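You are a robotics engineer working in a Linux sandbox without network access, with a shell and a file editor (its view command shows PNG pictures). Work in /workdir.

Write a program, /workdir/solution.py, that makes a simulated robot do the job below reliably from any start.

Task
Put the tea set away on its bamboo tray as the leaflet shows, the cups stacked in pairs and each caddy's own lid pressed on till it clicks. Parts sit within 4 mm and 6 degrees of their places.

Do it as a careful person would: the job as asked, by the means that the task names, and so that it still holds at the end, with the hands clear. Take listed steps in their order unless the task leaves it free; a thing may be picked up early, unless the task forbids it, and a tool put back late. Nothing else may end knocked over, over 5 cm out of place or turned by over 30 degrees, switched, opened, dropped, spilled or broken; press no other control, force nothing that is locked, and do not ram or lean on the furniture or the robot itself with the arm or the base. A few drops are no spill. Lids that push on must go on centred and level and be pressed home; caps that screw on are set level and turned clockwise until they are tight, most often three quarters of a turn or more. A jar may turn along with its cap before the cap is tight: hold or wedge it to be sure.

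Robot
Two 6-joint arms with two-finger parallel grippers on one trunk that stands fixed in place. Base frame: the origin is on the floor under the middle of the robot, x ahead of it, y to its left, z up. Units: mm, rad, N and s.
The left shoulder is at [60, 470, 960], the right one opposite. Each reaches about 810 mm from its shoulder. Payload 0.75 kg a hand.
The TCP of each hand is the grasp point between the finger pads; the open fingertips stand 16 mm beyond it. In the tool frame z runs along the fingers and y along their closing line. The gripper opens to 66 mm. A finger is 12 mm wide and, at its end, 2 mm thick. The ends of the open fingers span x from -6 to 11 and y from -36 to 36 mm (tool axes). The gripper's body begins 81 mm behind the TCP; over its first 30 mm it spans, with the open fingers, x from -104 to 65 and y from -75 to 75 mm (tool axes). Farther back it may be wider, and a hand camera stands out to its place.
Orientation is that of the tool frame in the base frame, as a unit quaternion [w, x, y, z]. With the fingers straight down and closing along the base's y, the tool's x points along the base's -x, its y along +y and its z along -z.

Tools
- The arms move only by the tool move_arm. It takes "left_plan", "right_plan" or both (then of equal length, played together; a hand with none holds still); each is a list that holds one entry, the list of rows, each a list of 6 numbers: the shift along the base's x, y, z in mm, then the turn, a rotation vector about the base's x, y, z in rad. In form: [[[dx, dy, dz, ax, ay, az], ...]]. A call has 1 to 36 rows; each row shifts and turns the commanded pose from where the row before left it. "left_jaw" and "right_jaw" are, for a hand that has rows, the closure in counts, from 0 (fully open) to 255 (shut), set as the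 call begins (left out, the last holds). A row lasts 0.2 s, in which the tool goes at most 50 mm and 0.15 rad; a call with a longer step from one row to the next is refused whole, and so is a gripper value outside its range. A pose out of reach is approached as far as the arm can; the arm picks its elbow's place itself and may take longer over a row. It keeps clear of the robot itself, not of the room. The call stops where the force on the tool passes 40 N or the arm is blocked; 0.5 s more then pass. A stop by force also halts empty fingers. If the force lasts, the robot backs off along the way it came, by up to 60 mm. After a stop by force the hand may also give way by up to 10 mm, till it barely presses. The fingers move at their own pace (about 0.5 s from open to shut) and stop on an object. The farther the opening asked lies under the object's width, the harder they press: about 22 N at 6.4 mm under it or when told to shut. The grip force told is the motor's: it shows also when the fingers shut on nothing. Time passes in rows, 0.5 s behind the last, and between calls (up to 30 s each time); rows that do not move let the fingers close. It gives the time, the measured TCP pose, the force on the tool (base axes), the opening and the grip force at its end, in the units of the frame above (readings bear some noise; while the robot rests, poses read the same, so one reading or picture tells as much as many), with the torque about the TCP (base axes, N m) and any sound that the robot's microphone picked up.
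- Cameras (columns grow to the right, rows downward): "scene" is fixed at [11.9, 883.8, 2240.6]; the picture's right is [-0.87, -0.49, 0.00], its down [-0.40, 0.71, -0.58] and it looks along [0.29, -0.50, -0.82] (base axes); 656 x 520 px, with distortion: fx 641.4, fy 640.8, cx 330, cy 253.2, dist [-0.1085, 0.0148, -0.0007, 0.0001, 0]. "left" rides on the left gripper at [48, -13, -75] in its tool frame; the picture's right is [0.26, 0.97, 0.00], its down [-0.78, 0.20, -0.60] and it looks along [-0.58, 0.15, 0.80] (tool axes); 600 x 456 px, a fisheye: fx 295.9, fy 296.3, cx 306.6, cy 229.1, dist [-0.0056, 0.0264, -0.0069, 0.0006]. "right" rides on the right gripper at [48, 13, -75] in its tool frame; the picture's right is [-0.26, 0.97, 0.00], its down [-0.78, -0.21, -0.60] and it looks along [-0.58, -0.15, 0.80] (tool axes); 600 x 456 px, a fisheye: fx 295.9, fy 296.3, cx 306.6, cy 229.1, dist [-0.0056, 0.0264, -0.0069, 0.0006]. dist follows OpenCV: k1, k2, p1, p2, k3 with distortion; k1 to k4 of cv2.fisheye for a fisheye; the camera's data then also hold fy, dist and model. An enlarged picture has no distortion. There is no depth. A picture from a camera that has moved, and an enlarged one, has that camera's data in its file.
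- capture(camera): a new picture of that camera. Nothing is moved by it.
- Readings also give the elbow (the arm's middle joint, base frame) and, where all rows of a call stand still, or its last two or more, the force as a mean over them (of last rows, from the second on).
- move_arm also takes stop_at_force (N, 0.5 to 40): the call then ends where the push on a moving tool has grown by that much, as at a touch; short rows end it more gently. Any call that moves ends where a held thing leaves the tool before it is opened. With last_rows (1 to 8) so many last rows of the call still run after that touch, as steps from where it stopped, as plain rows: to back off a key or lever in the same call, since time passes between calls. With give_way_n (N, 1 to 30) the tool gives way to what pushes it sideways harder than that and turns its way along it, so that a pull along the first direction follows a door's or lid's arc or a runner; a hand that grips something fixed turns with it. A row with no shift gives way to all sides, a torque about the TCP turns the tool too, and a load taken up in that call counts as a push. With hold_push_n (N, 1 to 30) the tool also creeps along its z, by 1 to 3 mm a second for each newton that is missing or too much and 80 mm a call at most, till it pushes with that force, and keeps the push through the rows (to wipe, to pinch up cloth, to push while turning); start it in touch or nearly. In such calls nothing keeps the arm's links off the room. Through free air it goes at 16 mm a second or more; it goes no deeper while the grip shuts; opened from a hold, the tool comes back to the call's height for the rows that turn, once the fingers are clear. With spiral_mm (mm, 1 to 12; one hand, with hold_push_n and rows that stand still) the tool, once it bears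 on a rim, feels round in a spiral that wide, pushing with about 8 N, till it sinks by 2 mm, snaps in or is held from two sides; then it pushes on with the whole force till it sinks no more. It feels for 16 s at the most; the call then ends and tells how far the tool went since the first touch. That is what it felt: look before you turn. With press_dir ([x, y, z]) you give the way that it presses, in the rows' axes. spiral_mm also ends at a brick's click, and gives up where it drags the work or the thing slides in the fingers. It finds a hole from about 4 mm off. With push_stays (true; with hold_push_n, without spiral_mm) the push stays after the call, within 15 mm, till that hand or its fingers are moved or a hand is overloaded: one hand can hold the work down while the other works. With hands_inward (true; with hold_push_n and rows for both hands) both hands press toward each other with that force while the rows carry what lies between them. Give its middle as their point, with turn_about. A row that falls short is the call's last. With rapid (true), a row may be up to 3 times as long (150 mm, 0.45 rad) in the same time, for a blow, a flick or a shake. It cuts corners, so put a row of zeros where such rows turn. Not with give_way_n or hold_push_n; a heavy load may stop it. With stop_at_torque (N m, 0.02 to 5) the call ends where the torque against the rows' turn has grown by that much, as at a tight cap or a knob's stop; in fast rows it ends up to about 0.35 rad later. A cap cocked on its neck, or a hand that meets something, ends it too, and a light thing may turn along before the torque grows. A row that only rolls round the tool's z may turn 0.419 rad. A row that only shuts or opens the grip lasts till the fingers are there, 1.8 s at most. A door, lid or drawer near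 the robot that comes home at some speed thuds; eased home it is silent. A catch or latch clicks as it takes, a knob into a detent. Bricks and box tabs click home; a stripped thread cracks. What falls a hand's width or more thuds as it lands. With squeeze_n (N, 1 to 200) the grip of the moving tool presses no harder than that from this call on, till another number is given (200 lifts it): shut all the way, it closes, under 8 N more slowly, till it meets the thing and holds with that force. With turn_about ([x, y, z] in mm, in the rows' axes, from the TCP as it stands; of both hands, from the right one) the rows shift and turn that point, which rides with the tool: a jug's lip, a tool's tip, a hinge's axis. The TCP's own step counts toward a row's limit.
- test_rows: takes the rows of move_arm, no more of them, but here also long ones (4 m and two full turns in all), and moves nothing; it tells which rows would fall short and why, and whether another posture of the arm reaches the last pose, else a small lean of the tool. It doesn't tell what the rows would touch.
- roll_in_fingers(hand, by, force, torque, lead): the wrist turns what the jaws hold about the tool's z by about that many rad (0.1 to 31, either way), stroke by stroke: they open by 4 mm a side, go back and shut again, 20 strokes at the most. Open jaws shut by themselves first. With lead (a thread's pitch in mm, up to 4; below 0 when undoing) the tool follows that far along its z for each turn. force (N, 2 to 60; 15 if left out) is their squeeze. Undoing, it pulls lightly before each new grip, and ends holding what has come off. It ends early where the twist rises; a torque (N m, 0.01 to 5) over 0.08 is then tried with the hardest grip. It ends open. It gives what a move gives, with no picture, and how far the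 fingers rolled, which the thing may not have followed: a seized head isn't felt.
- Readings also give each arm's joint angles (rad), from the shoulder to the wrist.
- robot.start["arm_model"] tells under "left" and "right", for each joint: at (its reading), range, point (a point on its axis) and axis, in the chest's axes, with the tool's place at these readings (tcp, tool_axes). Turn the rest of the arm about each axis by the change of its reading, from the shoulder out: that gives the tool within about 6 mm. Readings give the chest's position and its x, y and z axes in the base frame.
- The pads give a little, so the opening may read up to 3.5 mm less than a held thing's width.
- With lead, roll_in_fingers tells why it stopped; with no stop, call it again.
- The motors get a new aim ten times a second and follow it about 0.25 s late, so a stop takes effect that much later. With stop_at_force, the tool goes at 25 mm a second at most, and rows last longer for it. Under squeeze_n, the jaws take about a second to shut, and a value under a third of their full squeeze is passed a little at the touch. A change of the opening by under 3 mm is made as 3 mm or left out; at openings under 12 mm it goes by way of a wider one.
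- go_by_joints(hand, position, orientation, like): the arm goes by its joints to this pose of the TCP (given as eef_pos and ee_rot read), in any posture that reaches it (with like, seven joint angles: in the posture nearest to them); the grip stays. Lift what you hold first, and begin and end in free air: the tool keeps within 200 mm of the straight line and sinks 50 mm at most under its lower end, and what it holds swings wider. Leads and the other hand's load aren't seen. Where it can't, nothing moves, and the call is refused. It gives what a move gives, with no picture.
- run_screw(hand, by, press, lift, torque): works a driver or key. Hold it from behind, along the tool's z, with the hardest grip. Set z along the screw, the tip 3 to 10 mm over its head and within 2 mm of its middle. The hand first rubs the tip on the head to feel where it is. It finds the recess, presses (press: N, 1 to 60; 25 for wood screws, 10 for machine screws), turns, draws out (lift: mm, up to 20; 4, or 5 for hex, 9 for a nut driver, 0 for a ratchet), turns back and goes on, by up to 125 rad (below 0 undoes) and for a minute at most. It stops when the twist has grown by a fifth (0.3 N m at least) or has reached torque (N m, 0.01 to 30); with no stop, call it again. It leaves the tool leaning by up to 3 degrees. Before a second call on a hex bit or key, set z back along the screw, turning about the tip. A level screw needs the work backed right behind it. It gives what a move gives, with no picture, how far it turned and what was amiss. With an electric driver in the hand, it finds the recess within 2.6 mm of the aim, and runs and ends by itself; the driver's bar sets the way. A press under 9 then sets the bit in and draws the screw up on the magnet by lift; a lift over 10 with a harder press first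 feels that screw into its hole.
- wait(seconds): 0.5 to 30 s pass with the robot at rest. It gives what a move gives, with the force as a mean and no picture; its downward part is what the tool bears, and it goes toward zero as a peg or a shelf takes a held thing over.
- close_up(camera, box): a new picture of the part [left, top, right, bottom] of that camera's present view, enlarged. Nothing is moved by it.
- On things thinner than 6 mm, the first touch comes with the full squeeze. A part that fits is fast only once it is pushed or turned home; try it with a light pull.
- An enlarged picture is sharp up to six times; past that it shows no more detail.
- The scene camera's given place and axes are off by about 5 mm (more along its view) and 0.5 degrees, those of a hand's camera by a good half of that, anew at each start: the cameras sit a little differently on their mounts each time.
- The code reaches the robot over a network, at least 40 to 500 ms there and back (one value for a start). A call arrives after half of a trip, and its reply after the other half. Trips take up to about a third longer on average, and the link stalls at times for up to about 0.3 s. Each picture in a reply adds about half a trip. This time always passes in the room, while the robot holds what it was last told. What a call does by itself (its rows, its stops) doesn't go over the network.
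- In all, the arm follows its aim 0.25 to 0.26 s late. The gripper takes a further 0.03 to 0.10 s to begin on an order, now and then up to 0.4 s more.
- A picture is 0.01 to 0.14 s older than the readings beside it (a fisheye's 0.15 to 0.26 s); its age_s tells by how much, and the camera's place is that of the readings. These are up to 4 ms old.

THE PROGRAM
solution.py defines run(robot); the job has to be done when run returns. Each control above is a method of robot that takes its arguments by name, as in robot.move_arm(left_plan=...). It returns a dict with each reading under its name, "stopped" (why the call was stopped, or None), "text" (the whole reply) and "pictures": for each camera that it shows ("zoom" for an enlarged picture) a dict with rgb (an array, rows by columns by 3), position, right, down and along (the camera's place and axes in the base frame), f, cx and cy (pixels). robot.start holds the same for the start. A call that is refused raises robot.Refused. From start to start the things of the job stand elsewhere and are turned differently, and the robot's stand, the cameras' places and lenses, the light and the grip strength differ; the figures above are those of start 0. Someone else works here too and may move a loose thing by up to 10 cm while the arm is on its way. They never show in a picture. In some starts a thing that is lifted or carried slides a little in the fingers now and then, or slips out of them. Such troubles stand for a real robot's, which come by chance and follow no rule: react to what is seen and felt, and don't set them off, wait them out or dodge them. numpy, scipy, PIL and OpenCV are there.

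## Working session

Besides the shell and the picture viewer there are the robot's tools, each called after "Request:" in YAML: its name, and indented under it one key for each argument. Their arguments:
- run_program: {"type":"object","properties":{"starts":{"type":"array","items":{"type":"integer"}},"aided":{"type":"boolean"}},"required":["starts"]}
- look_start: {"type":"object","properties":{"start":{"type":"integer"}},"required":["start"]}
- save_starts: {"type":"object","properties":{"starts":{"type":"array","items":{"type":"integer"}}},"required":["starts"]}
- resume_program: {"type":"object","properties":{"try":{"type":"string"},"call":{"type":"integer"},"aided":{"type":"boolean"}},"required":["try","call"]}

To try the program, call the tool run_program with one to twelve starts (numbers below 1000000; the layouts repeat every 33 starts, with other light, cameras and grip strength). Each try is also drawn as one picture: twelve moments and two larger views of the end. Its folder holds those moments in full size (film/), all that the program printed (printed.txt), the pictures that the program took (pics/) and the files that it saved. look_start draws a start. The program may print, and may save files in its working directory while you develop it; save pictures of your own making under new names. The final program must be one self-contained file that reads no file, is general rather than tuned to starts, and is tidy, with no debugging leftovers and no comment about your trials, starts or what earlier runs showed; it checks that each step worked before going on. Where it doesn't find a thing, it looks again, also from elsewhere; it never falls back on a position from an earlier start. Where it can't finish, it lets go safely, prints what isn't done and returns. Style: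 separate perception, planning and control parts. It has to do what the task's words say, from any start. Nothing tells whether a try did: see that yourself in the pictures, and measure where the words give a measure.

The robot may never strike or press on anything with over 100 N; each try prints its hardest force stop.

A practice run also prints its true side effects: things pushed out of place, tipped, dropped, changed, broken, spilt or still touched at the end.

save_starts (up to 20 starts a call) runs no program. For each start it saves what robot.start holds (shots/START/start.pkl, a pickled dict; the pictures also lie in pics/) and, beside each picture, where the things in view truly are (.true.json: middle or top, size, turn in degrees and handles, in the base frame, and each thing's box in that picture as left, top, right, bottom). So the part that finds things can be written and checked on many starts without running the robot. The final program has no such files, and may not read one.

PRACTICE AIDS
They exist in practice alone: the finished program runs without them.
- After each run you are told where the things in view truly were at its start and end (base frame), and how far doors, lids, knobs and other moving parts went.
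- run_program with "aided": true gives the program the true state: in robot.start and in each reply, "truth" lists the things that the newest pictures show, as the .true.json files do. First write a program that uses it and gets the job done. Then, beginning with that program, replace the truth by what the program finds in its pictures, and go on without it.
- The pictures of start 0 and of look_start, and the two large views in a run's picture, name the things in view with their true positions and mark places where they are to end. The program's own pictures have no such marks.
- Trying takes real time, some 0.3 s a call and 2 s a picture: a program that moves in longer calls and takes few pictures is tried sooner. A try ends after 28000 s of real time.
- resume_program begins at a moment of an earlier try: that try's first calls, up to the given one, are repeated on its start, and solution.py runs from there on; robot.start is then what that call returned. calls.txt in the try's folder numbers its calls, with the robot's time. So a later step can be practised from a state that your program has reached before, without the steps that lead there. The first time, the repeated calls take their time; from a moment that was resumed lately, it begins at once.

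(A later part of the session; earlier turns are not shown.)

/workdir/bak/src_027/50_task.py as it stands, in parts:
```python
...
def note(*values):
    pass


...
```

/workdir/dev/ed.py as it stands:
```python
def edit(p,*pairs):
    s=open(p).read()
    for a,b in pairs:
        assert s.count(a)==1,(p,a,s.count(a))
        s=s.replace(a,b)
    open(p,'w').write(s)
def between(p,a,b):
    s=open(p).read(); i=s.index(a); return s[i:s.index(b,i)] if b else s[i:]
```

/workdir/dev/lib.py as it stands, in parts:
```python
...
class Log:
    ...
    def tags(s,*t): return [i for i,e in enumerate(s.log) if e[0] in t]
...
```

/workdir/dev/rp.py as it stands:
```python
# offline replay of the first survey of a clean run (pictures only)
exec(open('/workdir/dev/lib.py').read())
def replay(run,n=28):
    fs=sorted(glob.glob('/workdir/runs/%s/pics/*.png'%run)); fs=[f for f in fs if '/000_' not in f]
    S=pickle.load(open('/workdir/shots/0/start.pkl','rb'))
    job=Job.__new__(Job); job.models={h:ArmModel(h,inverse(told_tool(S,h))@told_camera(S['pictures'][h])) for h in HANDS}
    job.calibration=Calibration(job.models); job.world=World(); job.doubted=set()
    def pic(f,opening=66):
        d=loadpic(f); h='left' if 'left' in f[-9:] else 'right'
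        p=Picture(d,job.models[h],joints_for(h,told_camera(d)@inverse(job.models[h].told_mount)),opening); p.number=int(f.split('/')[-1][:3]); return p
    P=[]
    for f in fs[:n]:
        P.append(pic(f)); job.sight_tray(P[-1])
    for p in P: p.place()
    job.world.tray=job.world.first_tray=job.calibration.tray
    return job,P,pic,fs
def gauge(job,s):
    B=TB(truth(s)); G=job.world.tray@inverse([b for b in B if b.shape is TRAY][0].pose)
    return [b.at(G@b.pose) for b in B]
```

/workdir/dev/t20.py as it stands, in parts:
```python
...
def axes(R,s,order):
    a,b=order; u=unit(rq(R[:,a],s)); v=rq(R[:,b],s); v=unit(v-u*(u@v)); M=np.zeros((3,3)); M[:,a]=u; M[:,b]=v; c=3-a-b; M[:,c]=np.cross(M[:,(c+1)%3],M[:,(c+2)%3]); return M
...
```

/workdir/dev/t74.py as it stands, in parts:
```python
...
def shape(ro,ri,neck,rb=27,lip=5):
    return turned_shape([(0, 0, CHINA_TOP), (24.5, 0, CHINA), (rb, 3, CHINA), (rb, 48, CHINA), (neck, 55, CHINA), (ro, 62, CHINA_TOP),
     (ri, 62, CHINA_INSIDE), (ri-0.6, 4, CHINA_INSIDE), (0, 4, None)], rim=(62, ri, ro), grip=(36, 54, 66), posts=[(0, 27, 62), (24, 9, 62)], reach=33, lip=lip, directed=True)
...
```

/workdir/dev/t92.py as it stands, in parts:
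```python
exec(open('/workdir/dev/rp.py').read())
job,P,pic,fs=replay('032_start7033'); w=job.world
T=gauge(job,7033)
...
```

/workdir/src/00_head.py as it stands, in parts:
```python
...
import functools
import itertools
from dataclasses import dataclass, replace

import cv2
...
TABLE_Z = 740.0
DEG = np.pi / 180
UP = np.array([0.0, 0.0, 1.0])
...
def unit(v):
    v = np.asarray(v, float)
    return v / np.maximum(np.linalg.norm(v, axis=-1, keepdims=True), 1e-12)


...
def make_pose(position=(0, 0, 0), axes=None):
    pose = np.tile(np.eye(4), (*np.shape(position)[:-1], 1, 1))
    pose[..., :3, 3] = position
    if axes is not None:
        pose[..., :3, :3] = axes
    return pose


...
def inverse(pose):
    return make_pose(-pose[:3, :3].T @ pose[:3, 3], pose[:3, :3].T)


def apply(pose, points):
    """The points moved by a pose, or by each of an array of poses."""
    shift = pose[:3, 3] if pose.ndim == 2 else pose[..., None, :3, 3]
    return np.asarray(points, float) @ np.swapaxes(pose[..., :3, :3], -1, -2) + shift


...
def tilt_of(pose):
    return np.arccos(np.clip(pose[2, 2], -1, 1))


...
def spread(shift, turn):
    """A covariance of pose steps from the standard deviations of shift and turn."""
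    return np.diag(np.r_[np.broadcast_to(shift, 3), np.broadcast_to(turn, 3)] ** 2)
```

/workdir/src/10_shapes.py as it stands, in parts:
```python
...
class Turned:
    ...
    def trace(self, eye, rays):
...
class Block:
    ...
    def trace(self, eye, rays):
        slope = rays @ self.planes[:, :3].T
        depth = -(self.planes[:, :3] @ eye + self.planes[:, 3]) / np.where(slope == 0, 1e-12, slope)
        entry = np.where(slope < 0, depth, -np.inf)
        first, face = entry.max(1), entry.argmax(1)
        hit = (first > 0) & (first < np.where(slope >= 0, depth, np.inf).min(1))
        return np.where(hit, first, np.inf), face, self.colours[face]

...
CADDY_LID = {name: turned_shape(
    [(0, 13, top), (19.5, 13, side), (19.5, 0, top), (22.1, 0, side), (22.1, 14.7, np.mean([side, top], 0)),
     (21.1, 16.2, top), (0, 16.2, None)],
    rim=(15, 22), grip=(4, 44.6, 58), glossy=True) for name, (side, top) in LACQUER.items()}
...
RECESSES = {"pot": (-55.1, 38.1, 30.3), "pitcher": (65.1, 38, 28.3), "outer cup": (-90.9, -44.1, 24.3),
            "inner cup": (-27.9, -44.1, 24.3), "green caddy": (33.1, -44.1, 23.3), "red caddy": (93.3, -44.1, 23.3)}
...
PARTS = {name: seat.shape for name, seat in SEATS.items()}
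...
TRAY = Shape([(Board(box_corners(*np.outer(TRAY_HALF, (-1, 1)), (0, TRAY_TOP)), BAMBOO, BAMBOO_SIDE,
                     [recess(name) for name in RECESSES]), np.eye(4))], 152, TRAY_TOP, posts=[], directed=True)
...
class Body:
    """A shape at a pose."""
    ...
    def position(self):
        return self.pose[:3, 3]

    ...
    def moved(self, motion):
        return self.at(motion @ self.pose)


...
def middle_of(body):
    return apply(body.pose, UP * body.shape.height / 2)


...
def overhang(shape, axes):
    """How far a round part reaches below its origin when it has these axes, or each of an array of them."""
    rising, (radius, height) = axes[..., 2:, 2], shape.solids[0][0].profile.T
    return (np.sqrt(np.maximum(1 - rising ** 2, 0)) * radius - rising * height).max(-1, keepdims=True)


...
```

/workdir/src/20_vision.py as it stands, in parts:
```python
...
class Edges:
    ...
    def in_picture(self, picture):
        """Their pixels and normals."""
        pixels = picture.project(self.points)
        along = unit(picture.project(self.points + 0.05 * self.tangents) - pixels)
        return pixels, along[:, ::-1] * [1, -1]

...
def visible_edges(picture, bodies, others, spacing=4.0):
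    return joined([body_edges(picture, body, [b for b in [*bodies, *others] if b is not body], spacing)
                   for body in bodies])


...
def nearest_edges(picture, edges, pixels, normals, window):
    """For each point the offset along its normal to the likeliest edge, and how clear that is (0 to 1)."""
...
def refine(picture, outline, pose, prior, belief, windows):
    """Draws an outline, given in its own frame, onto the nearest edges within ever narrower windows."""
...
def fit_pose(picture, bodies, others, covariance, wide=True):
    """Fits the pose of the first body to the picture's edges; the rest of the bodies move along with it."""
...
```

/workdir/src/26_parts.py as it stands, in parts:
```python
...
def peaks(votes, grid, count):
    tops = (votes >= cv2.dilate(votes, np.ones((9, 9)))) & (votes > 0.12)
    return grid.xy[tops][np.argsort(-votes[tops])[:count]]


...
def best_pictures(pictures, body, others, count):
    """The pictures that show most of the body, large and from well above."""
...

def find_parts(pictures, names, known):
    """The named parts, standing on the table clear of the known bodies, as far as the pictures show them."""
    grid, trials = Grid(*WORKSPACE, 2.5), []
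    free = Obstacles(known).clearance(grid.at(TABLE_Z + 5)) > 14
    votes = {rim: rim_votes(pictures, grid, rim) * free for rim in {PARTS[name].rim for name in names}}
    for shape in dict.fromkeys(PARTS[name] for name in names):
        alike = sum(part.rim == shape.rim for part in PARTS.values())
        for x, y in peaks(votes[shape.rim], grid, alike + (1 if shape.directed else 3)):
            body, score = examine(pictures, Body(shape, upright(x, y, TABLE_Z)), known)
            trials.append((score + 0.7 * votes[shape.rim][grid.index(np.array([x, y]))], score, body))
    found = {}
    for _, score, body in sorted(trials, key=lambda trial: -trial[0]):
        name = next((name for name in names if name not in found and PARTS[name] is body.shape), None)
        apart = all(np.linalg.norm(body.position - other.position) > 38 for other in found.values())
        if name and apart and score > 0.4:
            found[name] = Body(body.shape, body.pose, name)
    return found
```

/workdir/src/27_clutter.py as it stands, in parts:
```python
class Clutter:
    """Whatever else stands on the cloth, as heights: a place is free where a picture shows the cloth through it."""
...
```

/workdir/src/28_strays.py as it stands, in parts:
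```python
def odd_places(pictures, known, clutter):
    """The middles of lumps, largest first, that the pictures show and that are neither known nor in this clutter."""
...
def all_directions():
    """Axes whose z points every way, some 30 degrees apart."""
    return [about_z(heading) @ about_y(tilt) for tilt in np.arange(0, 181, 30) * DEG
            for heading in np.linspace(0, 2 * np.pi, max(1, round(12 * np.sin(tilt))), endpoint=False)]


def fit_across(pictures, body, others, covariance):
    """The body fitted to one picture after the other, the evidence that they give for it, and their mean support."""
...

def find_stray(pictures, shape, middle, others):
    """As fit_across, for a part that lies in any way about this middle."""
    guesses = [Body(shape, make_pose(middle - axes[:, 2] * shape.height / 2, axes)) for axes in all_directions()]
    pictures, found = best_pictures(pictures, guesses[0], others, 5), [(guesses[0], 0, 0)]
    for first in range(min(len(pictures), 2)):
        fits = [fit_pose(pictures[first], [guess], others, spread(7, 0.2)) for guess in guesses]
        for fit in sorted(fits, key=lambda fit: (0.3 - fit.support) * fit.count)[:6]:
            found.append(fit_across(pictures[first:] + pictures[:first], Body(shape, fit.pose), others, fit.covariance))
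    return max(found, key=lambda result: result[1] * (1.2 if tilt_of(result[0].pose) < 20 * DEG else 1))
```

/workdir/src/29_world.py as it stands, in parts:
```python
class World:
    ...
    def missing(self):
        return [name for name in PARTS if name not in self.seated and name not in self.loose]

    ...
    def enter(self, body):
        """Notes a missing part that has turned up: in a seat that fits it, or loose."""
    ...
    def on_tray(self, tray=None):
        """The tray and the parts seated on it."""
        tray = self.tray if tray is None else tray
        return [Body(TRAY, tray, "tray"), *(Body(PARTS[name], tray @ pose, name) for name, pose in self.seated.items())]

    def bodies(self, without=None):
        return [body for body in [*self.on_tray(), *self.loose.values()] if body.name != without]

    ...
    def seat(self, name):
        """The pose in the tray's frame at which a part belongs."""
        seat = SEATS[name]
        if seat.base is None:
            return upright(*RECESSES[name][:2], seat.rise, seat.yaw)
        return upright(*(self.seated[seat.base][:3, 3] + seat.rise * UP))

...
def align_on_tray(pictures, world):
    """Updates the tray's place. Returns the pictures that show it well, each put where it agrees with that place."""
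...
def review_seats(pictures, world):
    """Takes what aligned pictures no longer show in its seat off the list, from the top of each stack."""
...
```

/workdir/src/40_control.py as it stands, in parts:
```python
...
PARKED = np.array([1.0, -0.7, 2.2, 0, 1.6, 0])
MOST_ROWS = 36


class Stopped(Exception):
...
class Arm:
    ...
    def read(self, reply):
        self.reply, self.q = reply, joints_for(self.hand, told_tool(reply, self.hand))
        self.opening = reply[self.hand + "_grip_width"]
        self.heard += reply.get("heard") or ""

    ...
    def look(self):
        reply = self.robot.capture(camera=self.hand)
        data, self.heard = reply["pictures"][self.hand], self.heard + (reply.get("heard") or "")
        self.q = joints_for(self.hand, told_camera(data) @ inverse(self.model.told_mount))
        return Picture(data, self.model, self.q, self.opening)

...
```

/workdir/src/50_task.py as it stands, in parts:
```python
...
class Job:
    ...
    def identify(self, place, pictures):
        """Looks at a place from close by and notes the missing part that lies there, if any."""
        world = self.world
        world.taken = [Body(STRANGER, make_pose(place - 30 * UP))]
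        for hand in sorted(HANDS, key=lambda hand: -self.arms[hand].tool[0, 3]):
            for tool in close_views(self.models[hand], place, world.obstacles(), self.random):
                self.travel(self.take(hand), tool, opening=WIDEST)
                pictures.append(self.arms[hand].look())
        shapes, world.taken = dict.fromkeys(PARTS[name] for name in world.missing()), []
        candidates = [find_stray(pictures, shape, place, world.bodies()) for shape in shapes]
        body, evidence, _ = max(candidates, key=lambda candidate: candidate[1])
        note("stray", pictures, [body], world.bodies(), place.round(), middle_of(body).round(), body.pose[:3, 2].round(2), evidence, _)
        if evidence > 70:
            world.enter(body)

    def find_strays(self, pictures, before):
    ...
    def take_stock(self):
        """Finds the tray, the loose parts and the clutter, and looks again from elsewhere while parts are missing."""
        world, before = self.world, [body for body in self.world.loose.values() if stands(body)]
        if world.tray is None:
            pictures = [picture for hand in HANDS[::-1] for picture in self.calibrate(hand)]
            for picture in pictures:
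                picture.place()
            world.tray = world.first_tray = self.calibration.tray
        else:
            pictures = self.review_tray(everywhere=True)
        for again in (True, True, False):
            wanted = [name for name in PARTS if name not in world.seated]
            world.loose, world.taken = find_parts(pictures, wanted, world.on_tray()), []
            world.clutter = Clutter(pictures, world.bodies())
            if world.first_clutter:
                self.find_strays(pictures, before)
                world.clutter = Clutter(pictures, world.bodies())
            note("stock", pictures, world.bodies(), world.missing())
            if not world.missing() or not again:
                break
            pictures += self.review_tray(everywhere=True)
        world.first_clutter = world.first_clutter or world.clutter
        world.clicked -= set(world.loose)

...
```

```bash
cd /workdir && cat dev/h.py; cat dev/sum.py; for i in 80 81 82 83; do echo "--- $i"; cat dev/t$i.py; done; ls runs | awk -F_ '{print $1}' | sort | uniq -c | tail -12
```

```text
# ---- development harness
import pickle, time, traceback
LOG, TXT, RAW = [], [], {}
_run = run
def _f(v):
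    if isinstance(v, Fit): return 'sup %.2f n %d' % (v.support, v.count)
    if isinstance(v, Transfer): return '%s lean %d cost %.1f goal %s' % (v.hand, 0 if v.grasp is None else round(np.arctan2(-v.grasp[2, 0], -v.grasp[2, 2]) / DEG), v.cost, None if v.goal is None else v.goal[:3, 3].round())
    if isinstance(v, np.ndarray) and v.shape == (6,): return '[%.1f %.1f %.1f | %.1f %.1f %.1f]' % (*v[:3], *(v[3:] / DEG))
    if isinstance(v, float): return '%.1f' % v
    if isinstance(v, (Picture, Arm)) or isinstance(v, list) and (not v or isinstance(v[0], (Body, Picture))): return ''
    return str(v)
def _p(v):
    if isinstance(v, Picture): return ('pic', v.number, v.model.hand, v.q, v.opening, v.model.values)
    if isinstance(v, Body): return ('body', v.name, v.pose, next((n for n in PARTS if PARTS[n].solids is v.shape.solids), 'tray'))
    if isinstance(v, Arm): return ('arm', v.hand, v.q, v.command, v.slack)
    if isinstance(v, (Fit, Transfer)): return {a: b for a, b in v.__dict__.items() if a != 'shape'}
    if isinstance(v, list): return [_p(x) for x in v]
    return v
def note(tag, *values):
    LOG.append((tag, CALLS[0], [_p(v) for v in values]))
    TXT.append('%d #%d %s %s' % (len(LOG) - 1, CALLS[0], tag, ' '.join(filter(None, map(_f, values)))))
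CALLS = [0]; MOVES = []
_look, _send = Arm.look, Arm.send
def look(self):
    p = _look(self); p.number = len(RAW) - 1; return p
def send(self, commands, opening=None, **o):
    q0, c0 = self.q, self.command
    try: _send(self, commands, opening, **o)
    finally: MOVES.append((CALLS[0], self.hand, q0, c0, np.array(commands), self.q, self.slack, opening, o, self.opening, self.reply[self.hand + '_wrist_force']))
Arm.look, Arm.send = look, send
class Spy:
    def __init__(s, robot): s.robot, s.start, s.Refused = robot, robot.start, robot.Refused
    def __getattr__(s, name):
        def call(**k):
            r = getattr(s.robot, name)(**k); CALLS[0] += 1
            if name == 'capture':
                d = dict(r['pictures'][k['camera']]); d['rgb'] = cv2.imencode('.jpg', d['rgb'], [1, 97])[1]; d['truth'] = r.get('truth'); RAW[len(RAW)] = d
            extra = {a: b for a, b in r.items() if not a.startswith(('left', 'right', 'chest', 'time', 'text', 'pictures', 'truth', 'taken')) and b}
            extra = {a: b for a, b in extra.items() if not a.startswith(('stops so', 'stopped in'))}
            if extra: note('reply', str(extra), r.get('time'))
            return r
        return call
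def run(robot):
    t = time.process_time()
    try: _run(Spy(robot))
    except Exception: TXT.append(traceback.format_exc()); print(TXT[-1][-200:])
    finally:
        mounts = {h: inverse(told_tool(robot.start, h)) @ told_camera(robot.start['pictures'][h]) for h in HANDS}
        open('notes.txt', 'w').write('\n'.join(TXT) + '\n')
        pickle.dump(dict(log=LOG, raw=RAW, moves=MOVES, mounts=mounts), open('log.pkl', 'wb'))
        print('calls', CALLS[0], 'pics', len(RAW), 'cpu %.0f' % (time.process_time() - t), 'MB', __import__('resource').getrusage(0).ru_maxrss // 1000)
import sys,glob,pickle,collections,numpy as np
np.set_printoptions(precision=2,suppress=True,linewidth=170)
exec(open('/workdir/dev/lib.py').read())
acc=collections.defaultdict(list)
for d in sorted(sum([glob.glob('/workdir/runs/%s_start*/log.pkl'%r) for r in sys.argv[1:]],[])):
    log=pickle.load(open(d,'rb'))['log']; s=d.split('/')[-2]; ev=[]; name=''; ent=0
    for i,(t,c,v) in enumerate(log):
        if t=='plan': name=v[0]; ent=0
        if t in('locate','in hand','seated','tray'):
            acc[t,v[1][0][3]].append(v[3]['support'])
            if v[3]['support']<0.4 and t!='tray': ev.append('%d:%s %s sup%.2f'%(i,t,name,v[3]['support']))
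        if t=='in hand' and np.linalg.norm(v[4]*[1,1,1,30,30,30])>3.5: ev.append('%d:slide %s %s'%(i,name,(v[4]*[1,1,1,57,57,57]).round().astype(int)))
        if t=='locate' and v[5]>150: ev.append('%d:strange %d'%(i,v[5]))
        if t=='spot' and v[3]>150: ev.append('%d:spot %d'%(i,v[3]))
        if t=='entered':
            ent+=1; acc['enter',''].append(v[1][2]<-2.5)
            if ent==3: ev.append('%d:3rd entry %s'%(i,name))
        if t=='borne' and v[1]==6: ev.append('%d:borne6 %s %.1f'%(i,name,v[2][2]))
        if t=='seated' and (v[5]>3 or v[4][2]>2.5 or np.hypot(*v[4][:2])>2.7): ev.append('%d:seat %s %s tilt %.0f'%(i,name,v[4][:3].round(1),v[5]))
        if t=='review':
            acc['review',v[1]].append(v[2])
            if v[1] and v[2]<0.42 or not v[1] and v[2]>0.25: ev.append('%d:review %s %s %.2f'%(i,v[0],v[1],v[2]))
        if t=='press' and (i+1==len(log) or log[i+1][0]!='press'): acc['press',''].append(v[1])
        if t in('mishap','aside'): ev.append('%d:%s %s'%(i,t.upper(),v[0][:50]))
        if t=='stock' and v[2]: ev.append('%d:MISSING %s'%(i,v[2]))
    print(s,'; '.join(ev))
for k in (('enter',''),('press',''),('review',True),('review',False)):
    if acc[k]: print(k,len(acc[k]),'mean %.2f'%np.mean(acc[k]),np.percentile(np.array(acc[k],float),[0,10,50,90,100]))
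--- 80
# sequential re-fit of held parts from the logs; reports jitter between consecutive looks
import sys
exec(open('/workdir/dev/lib.py').read())
variant=sys.argv[1]; what=sys.argv[2].split(','); runs=sys.argv[3:]
if 'U' in variant:
    src=open('/workdir/src/20_vision.py').read().replace("body.shape.glossy & (owner[1:3] == 0).all(0)","body.shape.glossy & (owner[1:3] >= 0).all(0)")
    exec(src,globals())
if 'A' in variant:
    src=open('/workdir/src/20_vision.py').read().replace("body.shape.glossy & (owner[1:3] == 0).all(0)","body.shape.glossy")
    exec(src,globals())
if 'T' in variant:
    _old=fit_held
    def fit_held(picture, load, others):
        body = load.at(picture.tool @ load.pose)
        frame = carried(body.position - apply(picture.tool, PINCH)) @ np.kron(np.eye(2), picture.tool[:3, :3])
        cov=frame @ spread((1,0.6,1),(0.01,0.02,0.01)) @ frame.T+turn_doubt(body,2*DEG)
        near=fit_pose(picture,[body],others,cov,wide=False)
        far=_old(picture,load,others)
        return far if far.support>near.support+0.07 or FIRST[0] else near
FIRST=[0]
if 'G' in variant:
    for n in PARTS: PARTS[n].glossy=PARTS[n].glossy or any(w in n for w in ('pitcher','cup','lid')) and n!='pot lid'
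out=[]
for d in sorted(sum([glob.glob('/workdir/runs/%s_start*/log.pkl'%r) for r in runs],[])):
    L=Log(d.split('/')[-2]); load=None; name=''
    for i,(t,c,v) in enumerate(L.log):
        if t=='plan': name=v[0]; load=None; touched=False
        if t in('entered','lowered'): touched=True
        if t=='in hand' and any(w in name for w in what):
            v=L[i]; p=v[0]; FIRST[0]=load is None
            if load is None: load=v[1][0].at(inverse(p.tool)@nudged(v[1][0].pose,-v[4]))
            fit=fit_held(p,load,v[2]); new=load.at(inverse(p.tool)@fit.pose)
            dd=difference(fit.pose,p.tool@load.pose)
            out.append((L.dir.split('/')[-1],i,name,FIRST[0],touched,fit.support,dd,v[4],v[3]['support'])); load=new
pickle.dump(out,open('/tmp/t80_%s.pkl'%variant,'wb'))
for n in sorted({o[2] for o in out}):
    s=[o for o in out if o[2]==n and not o[3] and not o[4]]
    j=np.array([np.hypot(*o[6][:2]) for o in s]); k=np.array([np.hypot(*o[7][:2]) for o in s])
    print(variant,n,len(s),'jitter new',np.percentile(j,[50,80,95,100]),'old',np.percentile(k,[50,80,95,100]),'sup %.2f min %.2f'%(np.mean([o[5] for o in s]),min(o[5] for o in s)))
--- 81
# re-fit 'seated' lids from the logs with variants
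import sys
exec(open('/workdir/dev/lib.py').read())
variant=sys.argv[1]; runs=sys.argv[2:]
for n,(side,top) in LACQUER.items():
    S=CADDY_LID[n]
    if 'G' in variant: S.glossy=True
    if '1' in variant:
        S.solids=[(Turned([(0, 13, top), (19.5, 13, side), (19.5, 0, top), (22.1, 0, side), (22.1, 15.2, top),(21.1, 16.2, top), (0, 16.2, None)]),np.eye(4))]
    if '2' in variant:
        S.solids=[(Turned([(0, 13, top), (19.5, 13, side), (19.5, 0, top), (22.1, 0, side), (22.0, 15.8, top), (0, 15.8, None)]),np.eye(4))]
out=[]
for d in sorted(sum([glob.glob('/workdir/runs/%s_start*/log.pkl'%r) for r in runs],[])):
    L=Log(d.split('/')[-2]); snapped=False
    for i,(t,c,v) in enumerate(L.log):
        if t=='plan': snapped=False
        if t=='reply' and 'snap' in v[0]: snapped=True
        if t=='seated' and v[1][0][1] in('red lid','green lid'):
            v=L[i]; p=v[0]; name=v[1][0].name
            base=[b for b in v[2] if b.name==name.replace('lid','caddy')][0]
            seat=base.pose@upright(0,0,50); fit=fit_seated(p,Body(PARTS[name],seat,name),v[2])
            rel=inverse(seat)@fit.pose
            out.append((L.dir.split('/')[-1],i,name,snapped,fit.support,np.hypot(*rel[:2,3]),rel[2,3],tilt_of(rel)/DEG,v[3]['support'],v[5],v[4][2]))
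for n in ('green lid','red lid'):
  for sn in (False,True):
    a=np.array([o[4:] for o in out if o[2]==n and o[3]==sn]); P=lambda k:np.percentile(a[:,k],[0,50,90,100]).round(2)
    print(variant,n,sn,len(a),'sup',P(0),'xy',P(1),'z',P(2),'tilt',P(3))
print([(o[0][-3:],o[1],round(o[7],1)) for o in out if o[7]>3])
--- 82
# regression of find_parts on logged first surveys, with margins
import sys
exec(open('/workdir/dev/lib.py').read())
_ex=examine; seen=[]
def examine(p,b,o):
    r=_ex(p,b,o); seen.append(r); return r
for d in sorted(sum([glob.glob('/workdir/runs/%s/log.pkl'%r) for r in sys.argv[1:]],[])):
    L=Log(d.split('/')[-2]); v=L[L.tags('stock')[0]]; seen.clear()
    f=find_parts(v[0],list(PARTS),v[1][:1])
    miss=[b.name for b in v[1][1:] if not any(o.shape is b.shape and np.linalg.norm(o.position-b.position)<3 for o in f.values())]
    nm=lambda b:next(n for n in PARTS if PARTS[n] is b.shape)
    true=[(round(float(s),2),nm(b)) for b,s in seen if any(o.shape is b.shape and np.linalg.norm(o.position-b.position)<3 for o in v[1][1:])]
    false=[(round(float(s),2),nm(b),min(((round(np.linalg.norm(o.position-b.position)),o.name) for o in v[1][1:]))) for b,s in seen if not any(o.shape is b.shape and np.linalg.norm(o.position-b.position)<8 for o in v[1][1:])]
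    print(d.split('/')[-2],miss,'lowest true',sorted(true)[:2],'highest false',sorted(false)[-2:],flush=True)
--- 83
import sys
exec(open('/workdir/dev/lib.py').read())
for r in sys.argv[1:]:
    L=Log(r)
    for i in L.tags('stock')[1:]:
        v=L[i]; P=v[0]; B=[out_of_table(b) if b.shape is not TRAY else b for b in v[1]]
        lying=[b for b in B[1:] if not stands(b) and 'lid' in b.name]
        if not lying: continue
        M={p.model.hand:p.model for p in P}; C=Clutter(P,B); b=lying[0]; O=Obstacles([o for o in B if o is not b],C); t0=time.time()
        t=cheapest(plan_righting(M,Body(s,b.pose),O) for s in [b.shape,*OTHER_GRIPS.get(b.shape,())])
        print(r,i,b.name,middle_of(b).round(),round(tilt_of(b.pose)/DEG),'->',t.hand,round(t.cost,1),None if t.goal is None else (t.goal[:3,3].round(),round(tilt_of(t.goal)/DEG),'leans',round(lean_of(b.pose@t.grasp)/DEG),round(lean_of(t.goal@t.grasp)/DEG)),'%.0fs'%(time.time()-t0),flush=True)
      1 022
      6 023
      6 024
      6 025
      1 026
     11 027
     11 028
      6 029
      4 030
     11 031
     12 032
      2 033
```

```bash
cd /workdir && cat > /tmp/e1.py <<'EOF'
exec(open('/workdir/dev/ed.py').read())
edit('src/00_head.py',("import itertools\n","import itertools\nimport time\n"))
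edit('src/40_control.py',
 ("MOST_ROWS = 36\n","MOST_ROWS = 36\nCOMING_TO_REST = 0.45   # a picture is older than its readings, so the arm has to be still for a while before it\n"),
 ("    def look(self):\n","    def look(self):\n        time.sleep(COMING_TO_REST)\n"))
edit('src/26_parts.py',
 ('''def find_parts(pictures, names, known):
    """The named parts, standing on the table clear of the known bodies, as far as the pictures show them."""''',
  '''def find_parts(pictures, names, known, before=()):
    """The named parts that the pictures show standing on the table: where rims show, or where they were before."""'''),
 ('''        for x, y in peaks(votes[shape.rim], grid, alike + (1 if shape.directed else 3)):
''','''        rims = peaks(votes[shape.rim], grid, alike + (1 if shape.directed else 3))
        for x, y in [*rims, *(body.position[:2] for body in before if body.shape is shape)]:
'''))
edit('src/50_task.py',("find_parts(pictures, wanted, world.on_tray()), []","find_parts(pictures, wanted, world.on_tray(), before), []"))
EOF
python /tmp/e1.py
cat > dev/t93.py <<'EOF'
# false strays in empty recesses: all candidates of find_stray, with how far they are sunk and what they would hide
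import sys
exec(open('/workdir/dev/lib.py').read())
def cands(pictures, shape, middle, others):
    guesses = [Body(shape, make_pose(middle - axes[:, 2] * shape.height / 2, axes)) for axes in all_directions()]
    pictures, found = best_pictures(pictures, guesses[0], others, 5), []
    for first in range(min(len(pictures), 2)):
        fits = [fit_pose(pictures[first], [guess], others, spread(7, 0.2)) for guess in guesses]
        for fit in sorted(fits, key=lambda fit: (0.3 - fit.support) * fit.count)[:6]:
            found.append(fit_across(pictures[first:] + pictures[:first], Body(shape, fit.pose), others, fit.covariance))
    return pictures,found
def lowest(b): return b.position[2]-overhang(b.shape,b.pose[:3,:3])[0]-TABLE_Z
def through(p,body,others):
    tray=others[0]; e=visible_edges(p,[tray],others[1:])
    if len(e)<12: return 0,0
    fit=refine(p,e.moved(inverse(tray.pose)),tray.pose,tray.pose,np.linalg.inv(spread(1.2,0.01)),(3,2,2))
    rays=unit(e.points-p.eye); hid=trace([body],p.eye,rays)[0]<np.linalg.norm(e.points-p.eye,axis=1)-3
    e=e.moved(fit.pose@inverse(tray.pose))[hid]
    if not len(e): return 0,0
    m,c=nearest_edges(p,e,*e.in_picture(p),2)
    return ((np.abs(m)<1.1)*c).sum(),len(e)
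if __name__=='__main__':
  for r in sys.argv[1:]:
    L=Log(r); v=L[L.tags('stock')[0]]; P,B=v[0],v[1]
    for rec,name in [('green caddy','green caddy'),('green caddy','green lid'),('red caddy','red caddy'),('red caddy','red lid'),('pot','pot lid'),('pot','pot'),('inner cup','infuser'),('outer cup','outer cup')]:
        for h in (10,):
            place=apply(B[0].pose,(*RECESSES[rec][:2],10+h)); t0=time.time()
            pics,F=cands(P,PARTS[name],place,B); F.sort(key=lambda f:-f[1])
            print(r,rec,'as',name,h,'%.0fs'%(time.time()-t0),[(round(e),round(lowest(b)),round(tilt_of(b.pose)/DEG),tuple(int(x) for x in np.sum([through(p,b,B) for p in pics],0))) for b,e,s in F[:12:2]],flush=True)
EOF
(python dev/t93.py 031_start223 > /tmp/a1.txt &  python dev/t93.py 031_start226 > /tmp/a2.txt; wait); cat /tmp/a1.txt /tmp/a2.txt
```

```text
031_start223 green caddy as green caddy 10 8s [(49, -16, 84, (139, 144)), (-47, -17, 180, (204, 209)), (-53, -17, 179, (216, 221)), (-96, -17, 177, (224, 229)), (-97, -14, 177, (229, 234)), (-126, 2, 120, (268, 274))]
031_start223 green caddy as green lid 10 5s [(105, 10, 8, (117, 129)), (88, 12, 4, (136, 147)), (71, 8, 173, (117, 128)), (-23, 20, 11, (159, 177)), (-50, 22, 9, (174, 198)), (-72, 27, 4, (188, 215))]
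031_start223 red caddy as red caddy 10 9s [(64, -36, 170, (80, 87)), (21, -16, 140, (217, 234)), (9, -24, 177, (172, 180)), (-2, -22, 178, (173, 181)), (-8, -15, 178, (169, 178)), (-14, -20, 179, (172, 180))]
031_start223 red caddy as red lid 10 10s [(71, 11, 8, (114, 125)), (49, 8, 19, (90, 105)), (19, 16, 13, (145, 161)), (7, 18, 9, (143, 158)), (-6, 16, 15, (142, 156)), (-11, 22, 1, (135, 149))]
031_start223 pot as pot lid 10 11s [(-19, 9, 127, (56, 60)), (-35, -2, 91, (50, 53)), (-41, 4, 123, (84, 86)), (-48, 7, 92, (61, 65)), (-48, -3, 49, (12, 12)), (-58, 6, 107, (52, 53))]
031_start223 pot as pot 10 89s [(20, -19, 39, (197, 207)), (7, -22, 52, (222, 231)), (-8, -23, 48, (195, 206)), (-20, -18, 106, (210, 217)), (-23, -21, 175, (161, 169)), (-55, -18, 177, (245, 252))]
031_start223 inner cup as infuser 10 11s [(60, -13, 1, (91, 101)), (58, -13, 1, (91, 101)), (-12, -13, 150, (98, 107)), (-21, -11, 154, (167, 179)), (-43, -9, 141, (155, 167)), (-56, -6, 31, (201, 212))]
031_start223 outer cup as outer cup 10 12s [(-32, -6, 135, (122, 138)), (-46, -5, 41, (140, 155)), (-60, -8, 138, (103, 117)), (-81, -9, 70, (90, 99)), (-111, -6, 131, (133, 148)), (-129, -2, 47, (122, 141))]
031_start226 green caddy as green caddy 10 8s [(72, -36, 169, (82, 84)), (7, -23, 176, (176, 181)), (5, -23, 175, (176, 182)), (2, -22, 176, (177, 183)), (-89, -20, 179, (175, 179)), (-93, -19, 180, (177, 181))]
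031_start226 green caddy as green lid 10 5s [(110, 11, 20, (110, 123)), (104, 10, 21, (114, 125)), (89, 11, 19, (102, 116)), (84, 10, 21, (98, 110)), (77, 10, 14, (88, 98)), (61, 9, 31, (107, 120))]
031_start226 red caddy as red caddy 10 10s [(76, -22, 178, (184, 191)), (44, 3, 105, (265, 274)), (39, -19, 180, (191, 210)), (33, 6, 105, (279, 290)), (32, 3, 105, (264, 273)), (21, -18, 180, (191, 212))]
031_start226 red caddy as red lid 10 8s [(97, 10, 18, (104, 130)), (80, 9, 22, (99, 126)), (58, 12, 172, (131, 152)), (20, 18, 11, (165, 191)), (12, 24, 2, (166, 191)), (3, 26, 1, (174, 193))]
031_start226 pot as pot lid 10 9s [(-29, 0, 128, (28, 30)), (-37, 0, 121, (33, 35)), (-40, 6, 118, (51, 52)), (-55, 1, 103, (39, 40)), (-57, 1, 77, (58, 60)), (-62, -1, 80, (24, 24))]
031_start226 pot as pot 10 80s [(13, -22, 100, (154, 159)), (3, -17, 103, (187, 191)), (-4, -24, 170, (116, 121)), (-5, -19, 141, (207, 216)), (-20, -15, 175, (230, 235)), (-32, -14, 91, (208, 215))]
031_start226 inner cup as infuser 10 8s [(-4, -9, 138, (134, 140)), (-26, -9, 137, (160, 166)), (-42, -10, 34, (138, 143)), (-53, -5, 54, (162, 169)), (-73, -6, 1, (204, 210)), (-82, -10, 14, (154, 158))]
031_start226 outer cup as outer cup 10 11s [(-29, -7, 136, (114, 130)), (-35, -7, 136, (114, 128)), (-46, -7, 127, (136, 152)), (-57, -4, 128, (156, 170)), (-61, -6, 132, (147, 163)), (-129, 8, 52, (183, 196))]
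```

```bash
cd /workdir && cat > dev/t94.py <<'EOF'
import sys,collections
src=open('/workdir/dev/t93.py').read().split("if __name__")[0]; exec(src)
acc=collections.defaultdict(list)
for r in ['031_start223','031_start226','031_start205']:
    L=Log(r)
    for i in L.tags('seated'):
        v=L[i]; a,n=through(v[0],v[1][0],v[2])
        if n>8: acc[v[1][0].name].append((round(a/n,2),n))
for k,v in acc.items(): print(k,[(float(a),n) for a,n in v])
for d in sorted(glob.glob('/workdir/runs/0[23]*_start*/log.pkl')):
    r=d.split('/')[-2]
    if r<'023': continue
    try: L=Log(r)
    except Exception as e: continue
    for i in L.tags('stray'):
        v=L[i]; b=v[1][0]
        if v[6]>50:
            P=best_pictures(v[0],b,v[2],5); print(r,i,L.log[i][2][1][0][3],middle_of(b).round(),'tilt',round(tilt_of(b.pose)/DEG),'low',round(lowest(b)),'ev',round(v[6]),'through',np.sum([through(p,b,v[2]) for p in P],0).round(),flush=True)
EOF
python dev/t94.py
```

```text
pot [(0.05, 125), (0.04, 88), (0.14, 91)]
pitcher [(0.05, 113), (0.05, 92), (0.04, 128)]
inner cup [(0.08, 65), (0.13, 66), (0.06, 62)]
outer cup [(0.06, 62), (0.1, 62), (0.08, 56)]
outer top cup [(0.0, 19)]
inner top cup [(0.0, 13), (0.26, 11)]
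red caddy [(0.02, 48), (0.07, 65), (0.08, 55)]
green caddy [(0.02, 56), (0.06, 82), (0.07, 69)]
green lid [(0.0, 10), (0.0, 21), (0.0, 18)]
red lid [(0.11, 9), (0.07, 9), (0.0, 17), (0.05, 16)]
023_start137 114 outer cup [490. 238. 756.] tilt 0 low 0 ev 362 through [0 0]
023_start140 8 pot [605. 176. 765.] tilt 0 low -1 ev 403 through [ 1. 12.]
023_start142 158 outer cup [447. 126. 756.] tilt 0 low 0 ev 446 through [0 0]
023_start164 398 red lid [402.  46. 748.] tilt 1 low -1 ev 277 through [1. 1.]
023_start164 476 red lid [467. 142. 747.] tilt 2 low -1 ev 262 through [0 0]
023_start164 554 red lid [466. 139. 748.] tilt 1 low -1 ev 270 through [0 0]
024_start100 52 infuser [581. 125. 760.] tilt 179 low 0 ev 293 through [0. 5.]
024_start100 71 infuser [432. 172. 763.] tilt 82 low 1 ev 236 through [0 0]
024_start100 79 infuser [432. 172. 763.] tilt 82 low 1 ev 244 through [0 0]
024_start100 87 infuser [432. 172. 763.] tilt 82 low 1 ev 245 through [0 0]
024_start100 96 infuser [432. 172. 763.] tilt 82 low 1 ev 257 through [0 0]
024_start100 165 outer cup [341.  47. 757.] tilt 0 low 1 ev 401 through [0 0]
024_start100 195 outer cup [361. -92. 756.] tilt 0 low 0 ev 450 through [1. 9.]
024_start100 346 green lid [ 451. -208.  748.] tilt 3 low -2 ev 186 through [ 1. 21.]
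024_start100 396 red lid [ 621. -308.  748.] tilt 4 low -2 ev 264 through [0 0]
024_start101 10 pot [520. 254. 765.] tilt 1 low 0 ev 447 through [0 0]
024_start101 18 pot [520. 254. 765.] tilt 0 low 0 ev 523 through [0 0]
024_start101 51 pitcher [316. 263. 772.] tilt 0 low 1 ev 321 through [0 0]
024_start101 84 infuser [465. 214. 761.] tilt 81 low -1 ev 143 through [0 0]
024_start101 93 infuser [465. 215. 763.] tilt 81 low 1 ev 130 through [0 0]
024_start101 101 infuser [465. 215. 762.] tilt 82 low 0 ev 177 through [0 0]
024_start101 109 infuser [465. 215. 762.] tilt 82 low 0 ev 111 through [0 0]
024_start101 117 infuser [466. 215. 762.] tilt 82 low 0 ev 209 through [0 0]
024_start101 125 infuser [465. 215. 762.] tilt 81 low 0 ev 153 through [0 0]
024_start101 133 infuser [464. 215. 763.] tilt 81 low 0 ev 129 through [0 0]
024_start101 141 infuser [465. 216. 763.] tilt 82 low 1 ev 105 through [0 0]
024_start101 143 green caddy [ 280. -187.  771.] tilt 1 low -1 ev 242 through [0 0]
024_start101 151 infuser [465. 215. 763.] tilt 78 low 0 ev 119 through [0 0]
024_start101 162 infuser [465. 215. 763.] tilt 79 low 0 ev 85 through [0 0]
024_start101 171 green caddy [ 279. -187.  770.] tilt 1 low -1 ev 205 through [0 0]
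024_start102 10 pot [427. 218. 768.] tilt 89 low -2 ev 275 through [0 0]
024_start102 28 pot [498. 246. 768.] tilt 88 low -2 ev 245 through [0 0]
024_start103 11 pot [626. 307. 764.] tilt 0 low -1 ev 440 through [0 0]
024_start103 19 pot [627. 307. 764.] tilt 0 low -1 ev 522 through [0 0]
024_start103 129 outer cup [408. -26. 756.] tilt 0 low 0 ev 432 through [ 3. 58.]
024_start103 164 outer cup [ 354. -263.  756.] tilt 0 low 0 ev 368 through [0 0]
024_start103 272 red caddy [ 441. -154.  762.] tilt 90 low 0 ev 523 through [0 0]
024_start103 305 red caddy [378. -42. 771.] tilt 0 low 0 ev 450 through [ 3. 36.]
024_start104 31 pitcher [525. 193. 772.] tilt 0 low 1 ev 302 through [ 5. 39.]
024_start104 86 pot lid [325. 229. 752.] tilt 1 low -1 ev 207 through [0 0]
024_start104 148 outer cup [478. 265. 757.] tilt 0 low 1 ev 374 through [0 0]
024_start104 249 red caddy [508. -65. 773.] tilt 64 low -1 ev 430 through [ 12. 154.]
024_start105 5 pot [616. 253. 764.] tilt 0 low -1 ev 425 through [0 0]
024_start105 37 pitcher [425. 294. 766.] tilt 89 low -1 ev 360 through [0 0]
024_start105 160 outer cup [388. -80. 756.] tilt 0 low 0 ev 443 through [0 0]
024_start105 298 green lid [ 438. -160.  748.] tilt 1 low -1 ev 202 through [0 0]
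024_start105 348 red lid [ 429. -349.  748.] tilt 2 low 0 ev 273 through [0 0]
025_start111 9 pot [616. 299. 764.] tilt 0 low -1 ev 428 through [0 0]
027_start168 39 pitcher [382.  61. 771.] tilt 0 low 0 ev 330 through [ 2. 25.]
027_start180 172 outer cup [374. 104. 756.] tilt 0 low 0 ev 435 through [0 0]
028_start198 138 outer cup [407.  54. 756.] tilt 0 low 0 ev 421 through [ 0. 11.]
028_start207 119 outer cup [639. 167. 757.] tilt 0 low 1 ev 376 through [0 0]
028_start211 13 pot [676. 320. 765.] tilt 0 low 0 ev 381 through [0 0]
028_start221 256 green lid [281. -17. 748.] tilt 2 low -1 ev 156 through [0 0]
028_start222 210 green caddy [ 603. -238.  771.] tilt 0 low 0 ev 274 through [0 0]
029_start100 8 red lid [ 545. -396.  746.] tilt 178 low -3 ev 274 through [0 0]
029_start101 8 red lid [395. -81. 762.] tilt 90 low 0 ev 235 through [1. 4.]
029_start101 29 pot lid [384. 189. 755.] tilt 137 low 0 ev 158 through [0 0]
029_start101 44 pot lid [390. 218. 755.] tilt 135 low 0 ev 192 through [0 0]
029_start101 59 pot lid [403. 207. 755.] tilt 137 low 0 ev 180 through [0 0]
029_start101 74 pot lid [447. 185. 754.] tilt 138 low 0 ev 191 through [0 0]
029_start101 93 pitcher [395. 301. 767.] tilt 88 low -1 ev 290 through [0 0]
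029_start101 94 pot lid [417. 216. 754.] tilt 137 low 0 ev 185 through [0 0]
029_start101 122 pot lid [359. 198. 754.] tilt 137 low 0 ev 216 through [0 0]
029_start101 137 pot lid [334. 153. 754.] tilt 137 low 0 ev 115 through [0 0]
029_start103 8 red lid [ 419. -290.  747.] tilt 179 low -2 ev 335 through [0 0]
029_start103 39 pot lid [456. 316. 753.] tilt 1 low 0 ev 226 through [0 0]
029_start103 41 green caddy [ 303. -113.  769.] tilt 0 low -2 ev 370 through [0 0]
029_start103 50 pitcher [398. 259. 767.] tilt 89 low -1 ev 321 through [0 0]
029_start107 8 red lid [ 432. -204.  747.] tilt 179 low -2 ev 347 through [0 0]
029_start107 39 pot lid [538. 341. 752.] tilt 1 low -2 ev 189 through [0 0]
029_start107 48 pitcher [381. 188. 767.] tilt 89 low 0 ev 307 through [0 0]
029_start108 8 pitcher [390. 283. 767.] tilt 89 low 0 ev 293 through [0 0]
029_start108 28 pot lid [585. 335. 752.] tilt 1 low -1 ev 135 through [0 0]
029_start108 37 green lid [ 412. -229.  746.] tilt 179 low -3 ev 213 through [0 0]
029_start110 8 outer cup [345. 109. 757.] tilt 0 low 0 ev 419 through [0 0]
029_start110 17 green lid [ 552. -275.  746.] tilt 179 low -2 ev 196 through [0 0]
030_start100 13 red lid [ 452. -148.  769.] tilt 1 low 21 ev 198 through [206. 222.]
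030_start100 26 red lid [ 453. -149.  763.] tilt 4 low 13 ev 105 through [150. 194.]
030_start101 8 pitcher [378. 289. 767.] tilt 89 low -1 ev 301 through [0 0]
030_start101 28 pot lid [335. 156. 752.] tilt 1 low -1 ev 171 through [0 0]
030_start101 34 pot lid [336. 156. 752.] tilt 1 low -1 ev 165 through [0 0]
030_start101 35 infuser [441. 304. 761.] tilt 77 low -2 ev 76 through [0 0]
030_start101 55 green lid [ 413. -227.  747.] tilt 179 low -2 ev 244 through [0 0]
030_start101 81 green lid [ 372. -272.  749.] tilt 2 low 0 ev 164 through [0 0]
030_start108 8 red lid [ 588. -376.  748.] tilt 3 low -2 ev 157 through [0 0]
030_start108 9 green caddy [ 614. -333.  771.] tilt 0 low 0 ev 238 through [0 0]
030_start108 18 pot lid [533. 340. 752.] tilt 1 low -1 ev 155 through [0 0]
030_start108 27 pitcher [403. 295. 766.] tilt 88 low -1 ev 316 through [0 0]
030_start110 8 outer cup [ 401. -150.  756.] tilt 0 low 0 ev 430 through [ 2. 14.]
030_start110 17 green lid [ 497. -224.  746.] tilt 179 low -2 ev 196 through [0 0]
030_start110 43 green lid [ 385. -290.  748.] tilt 1 low 0 ev 129 through [0 0]
030_start110 52 pot lid [611. 121. 755.] tilt 137 low 1 ev 148 through [0 0]
031_start203 212 red caddy [ 599. -212.  771.] tilt 0 low 0 ev 333 through [0 0]
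031_start205 5 pot [687. 353. 765.] tilt 0 low 0 ev 387 through [0 0]
031_start206 53 pitcher [314.  88. 767.] tilt 89 low -1 ev 268 through [0 0]
031_start206 80 pitcher [320.  73. 771.] tilt 0 low 0 ev 345 through [0 0]
031_start223 5 pot [559. 132. 764.] tilt 0 low -1 ev 429 through [0 0]
031_start223 8 green caddy [ 750. -299.  771.] tilt 1 low 0 ev 269 through [0 0]
031_start228 70 infuser [374. 178. 760.] tilt 0 low 0 ev 202 through [0 0]
```

```bash
cd /workdir && cat > /tmp/e2.py <<'EOF'
exec(open('/workdir/dev/ed.py').read())
old=between('src/28_strays.py','def find_stray(',None)
edit('src/28_strays.py',(old,'''def seen_through(pictures, body, others):
    """Whether the pictures show edges of the tray, which is the first of the others, that the body would hide."""
    shown = []
    for picture in pictures:
        tray = Body(TRAY, fit_pose(picture, others[:1], others[1:], spread(1.5, 0.01)).pose)
        edges = visible_edges(picture, [tray], others[1:])
        sights = edges.points - picture.eye
        edges = edges[trace([body], picture.eye, unit(sights))[0] < np.linalg.norm(sights, axis=1) - 3]
        if len(edges):
            miss, clear = nearest_edges(picture, edges, *edges.in_picture(picture), 2)
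            shown += list(clear * (np.abs(miss) < 1.1))
    return sum(shown) > 0.4 * len(shown) + 5


def find_stray(pictures, shape, middle, others):
    """A part that lies in any way about this middle and the evidence for it, or None and 0."""
    guesses = [Body(shape, make_pose(middle - axes[:, 2] * shape.height / 2, axes)) for axes in all_directions()]
    pictures, found = best_pictures(pictures, guesses[0], others, 5), []
    for first in range(min(len(pictures), 2)):
        fits = [fit_pose(pictures[first], [guess], others, spread(7, 0.2)) for guess in guesses]
        for fit in sorted(fits, key=lambda fit: (0.3 - fit.support) * fit.count)[:6]:
            found.append(fit_across(pictures[first:] + pictures[:first], Body(shape, fit.pose), others, fit.covariance))
    found.sort(key=lambda result: -result[1] * (1.2 if tilt_of(result[0].pose) < 20 * DEG else 1))
    for body, evidence, _ in found:
        if evidence > 70 and not seen_through(pictures, body, others):
            return body, evidence
    return None, 0
'''))
edit('src/50_task.py',
('''        body, evidence, _ = max(candidates, key=lambda candidate: candidate[1])
        note("stray", pictures, [body], world.bodies(), place.round(), middle_of(body).round(), body.pose[:3, 2].round(2), evidence, _)
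        if evidence > 70:
            world.enter(body)
''','''        body, _ = max(candidates, key=lambda candidate: candidate[1])
        note("stray", pictures, [body] * bool(body), world.bodies(), place.round(), body and middle_of(body).round(), body and body.pose[:3, 2].round(2), _)
        if body:
            world.enter(body)
'''))
EOF
python /tmp/e2.py; grep -l 7028 dev/*.py; for f in $(grep -l 7028 dev/*.py); do echo "--- $f"; cat $f; done; cat dev/t84.py
```

```text
dev/t95.py
--- dev/t95.py
exec(open('/workdir/dev/rp.py').read())
job,P,pic,fs=replay('032_start7028'); w=job.world
G=lambda n,o: pic([f for f in fs if '/%03d_'%n in f][0],o)
ims=[]
cap=POT.solids[-1][0]
for variant in ('signed','unsigned'):
    if variant=='unsigned': cap.colours[-1]=np.nan
    p=G(159,66); b=Body(POT,upright(362,0,740,np.pi),'pot'); b=find_turn([p],b.at(fit_pose(p,[b],[],standing(5)).pose),[])
    print(variant,yaw_of(b.pose)/DEG)
    for n,d in ((159,2),(163,5),(166,2)):
        p=G(n,66); fit=fit_loose(p,b,[],d); print(n,'%.2f'%fit.support,fit.count,yaw_of(fit.pose)/DEG); b=b.at(fit.pose)
    p=G(171,56.5); load=b.at(inverse(p.tool)@make_pose(np.r_[apply(p.tool,PINCH)[:2],765])@make_pose(axes=b.pose[:3,:3]))
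    for n in (171,173,176,186):
        p=G(n,56.5); fit=fit_held(p,load,w.on_tray()); d=difference(fit.pose,p.tool@load.pose)
        print(n,'%.2f'%fit.support,fit.count,d[:3],d[3:]/DEG,'yaw',(yaw_of(fit.pose)/DEG).round(1),'sd %.1f'%(np.sqrt(fit.covariance[5,5])/DEG)); load=load.at(inverse(p.tool)@fit.pose)
        ims.append(put(overlay(p,[load.at(fit.pose)],w.on_tray(),scale=3,crop=400),str(n)))
print(yaw_of(w.tray)/DEG)
sheet(ims,4)
import glob,re,numpy as np,sys
rows=[]
for d in sorted(glob.glob('runs/02[78]_start*')+glob.glob('runs/031_start*')):
    L=open(d+'/notes.txt').read().split('\n'); cur=None; out={}
    for l in L:
        m=re.match(r'\d+ #\d+ plan (.*?) (left|right) lean (-?\d+)',l)
        if m: cur=m.groups(); continue
        if cur and cur[0] in('pitcher','pot'):
            m=re.match(r'\d+ #\d+ (home|seated|lowered).*?\[(.*?)\]',l)
            if m: out.setdefault(cur[0],{})[m.group(1)]=float(m.group(2).split()[-1]); out[cur[0]]['hand']=cur[1]+cur[2]
        m=re.match(r'\d+ #\d+ review (pot|pitcher) True.*?\[(.*?)\]',l)
        if m: out.setdefault(m.group(1),{})['review']=float(m.group(2).split()[-1])
    rows.append((d[5:],out))
for n in ('pitcher','pot'):
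    print(n)
    for d,o in rows: print(d,o.get(n)) if n=='pitcher' else None
    for k in ('lowered','home','seated','review'):
        v=[o[n][k] for d,o in rows if k in o.get(n,{})]; print(k,np.mean(v).round(2),np.std(v).round(2),np.max(np.abs(v)))
```

```bash
cd /workdir && cat > dev/t95.py <<'EOF'
exec(open('/workdir/dev/rp.py').read())
job,P,pic,fs=replay('032_start7033'); w=job.world
T=gauge(job,7033)
w.loose=find_parts(P,list(PARTS),w.on_tray()); w.first_clutter=w.clutter=Clutter(P,w.bodies())
for n in ('pot','pitcher','infuser'): w.seated[n]=w.seat(n); del w.loose[n]
before=list(w.loose.values())
num=lambda f:int(f.split('/')[-1][:3])
Q=[pic(f) for f in fs if 196<=num(f)<=235]; X=[pic(f) for f in fs if num(f)>235]
al=align_on_tray(Q,w); review_seats(al,w); print(list(w.seated))
t0=time.time()
w.loose=find_parts(Q,[n for n in PARTS if n not in w.seated],w.on_tray(),before); print(time.time()-t0)
for n,b in w.loose.items(): print(n,b.position,min(np.linalg.norm(o.position-b.position) for o in before if o.shape is b.shape).round(1))
print('missing',w.missing())
g=w.loose.pop('green caddy')
for place in odd_places(Q,w.bodies(),w.first_clutter)+[apply(w.tray@w.seat('green caddy'),31*UP),middle_of(g)]:
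    for sh in (g.shape,CADDY_LID['green'],CADDY_LID['red']):
        t0=time.time(); b,e=find_stray(Q+X,sh,place,w.bodies()); print(place,'->',b and (middle_of(b),b.pose[:3,2]),round(e),'%.0fs'%(time.time()-t0))
EOF
python dev/t95.py
```

```text
['pot', 'pitcher', 'infuser']
5.489952087402344
red lid [ 425.29 -253.94  740.  ] 1.2
red caddy [ 574.13 -177.14  740.  ] 1.7
outer cup [343.52  94.95 740.  ] 1.6
inner cup [ 349.32 -272.14  740.  ] 0.6
outer top cup [374.04 -70.28 740.  ] 0.5
inner top cup [339.95  13.4  740.  ] 2.1
green lid [ 560.54 -290.95  740.  ] 1.2
pot lid [509.64 286.16 740.  ] 1.4
green caddy [ 305.31 -113.88  740.  ] 1.3
missing []
[569.45  98.93 785.74] -> None 0 14s
[569.45  98.93 785.74] -> None 0 14s
[569.45  98.93 785.74] -> None 0 12s
[558.    45.4  780.55] -> None 0 15s
[558.    45.4  780.55] -> None 0 14s
[558.    45.4  780.55] -> None 0 11s
[576.41  46.01 781.  ] -> None 0 12s
[576.41  46.01 781.  ] -> None 0 15s
[576.41  46.01 781.  ] -> None 0 12s
[ 305.31 -113.88  770.9 ] -> None 0 5s
[ 305.31 -113.88  770.9 ] -> None 0 4s
[ 305.31 -113.88  770.9 ] -> None 0 4s
```

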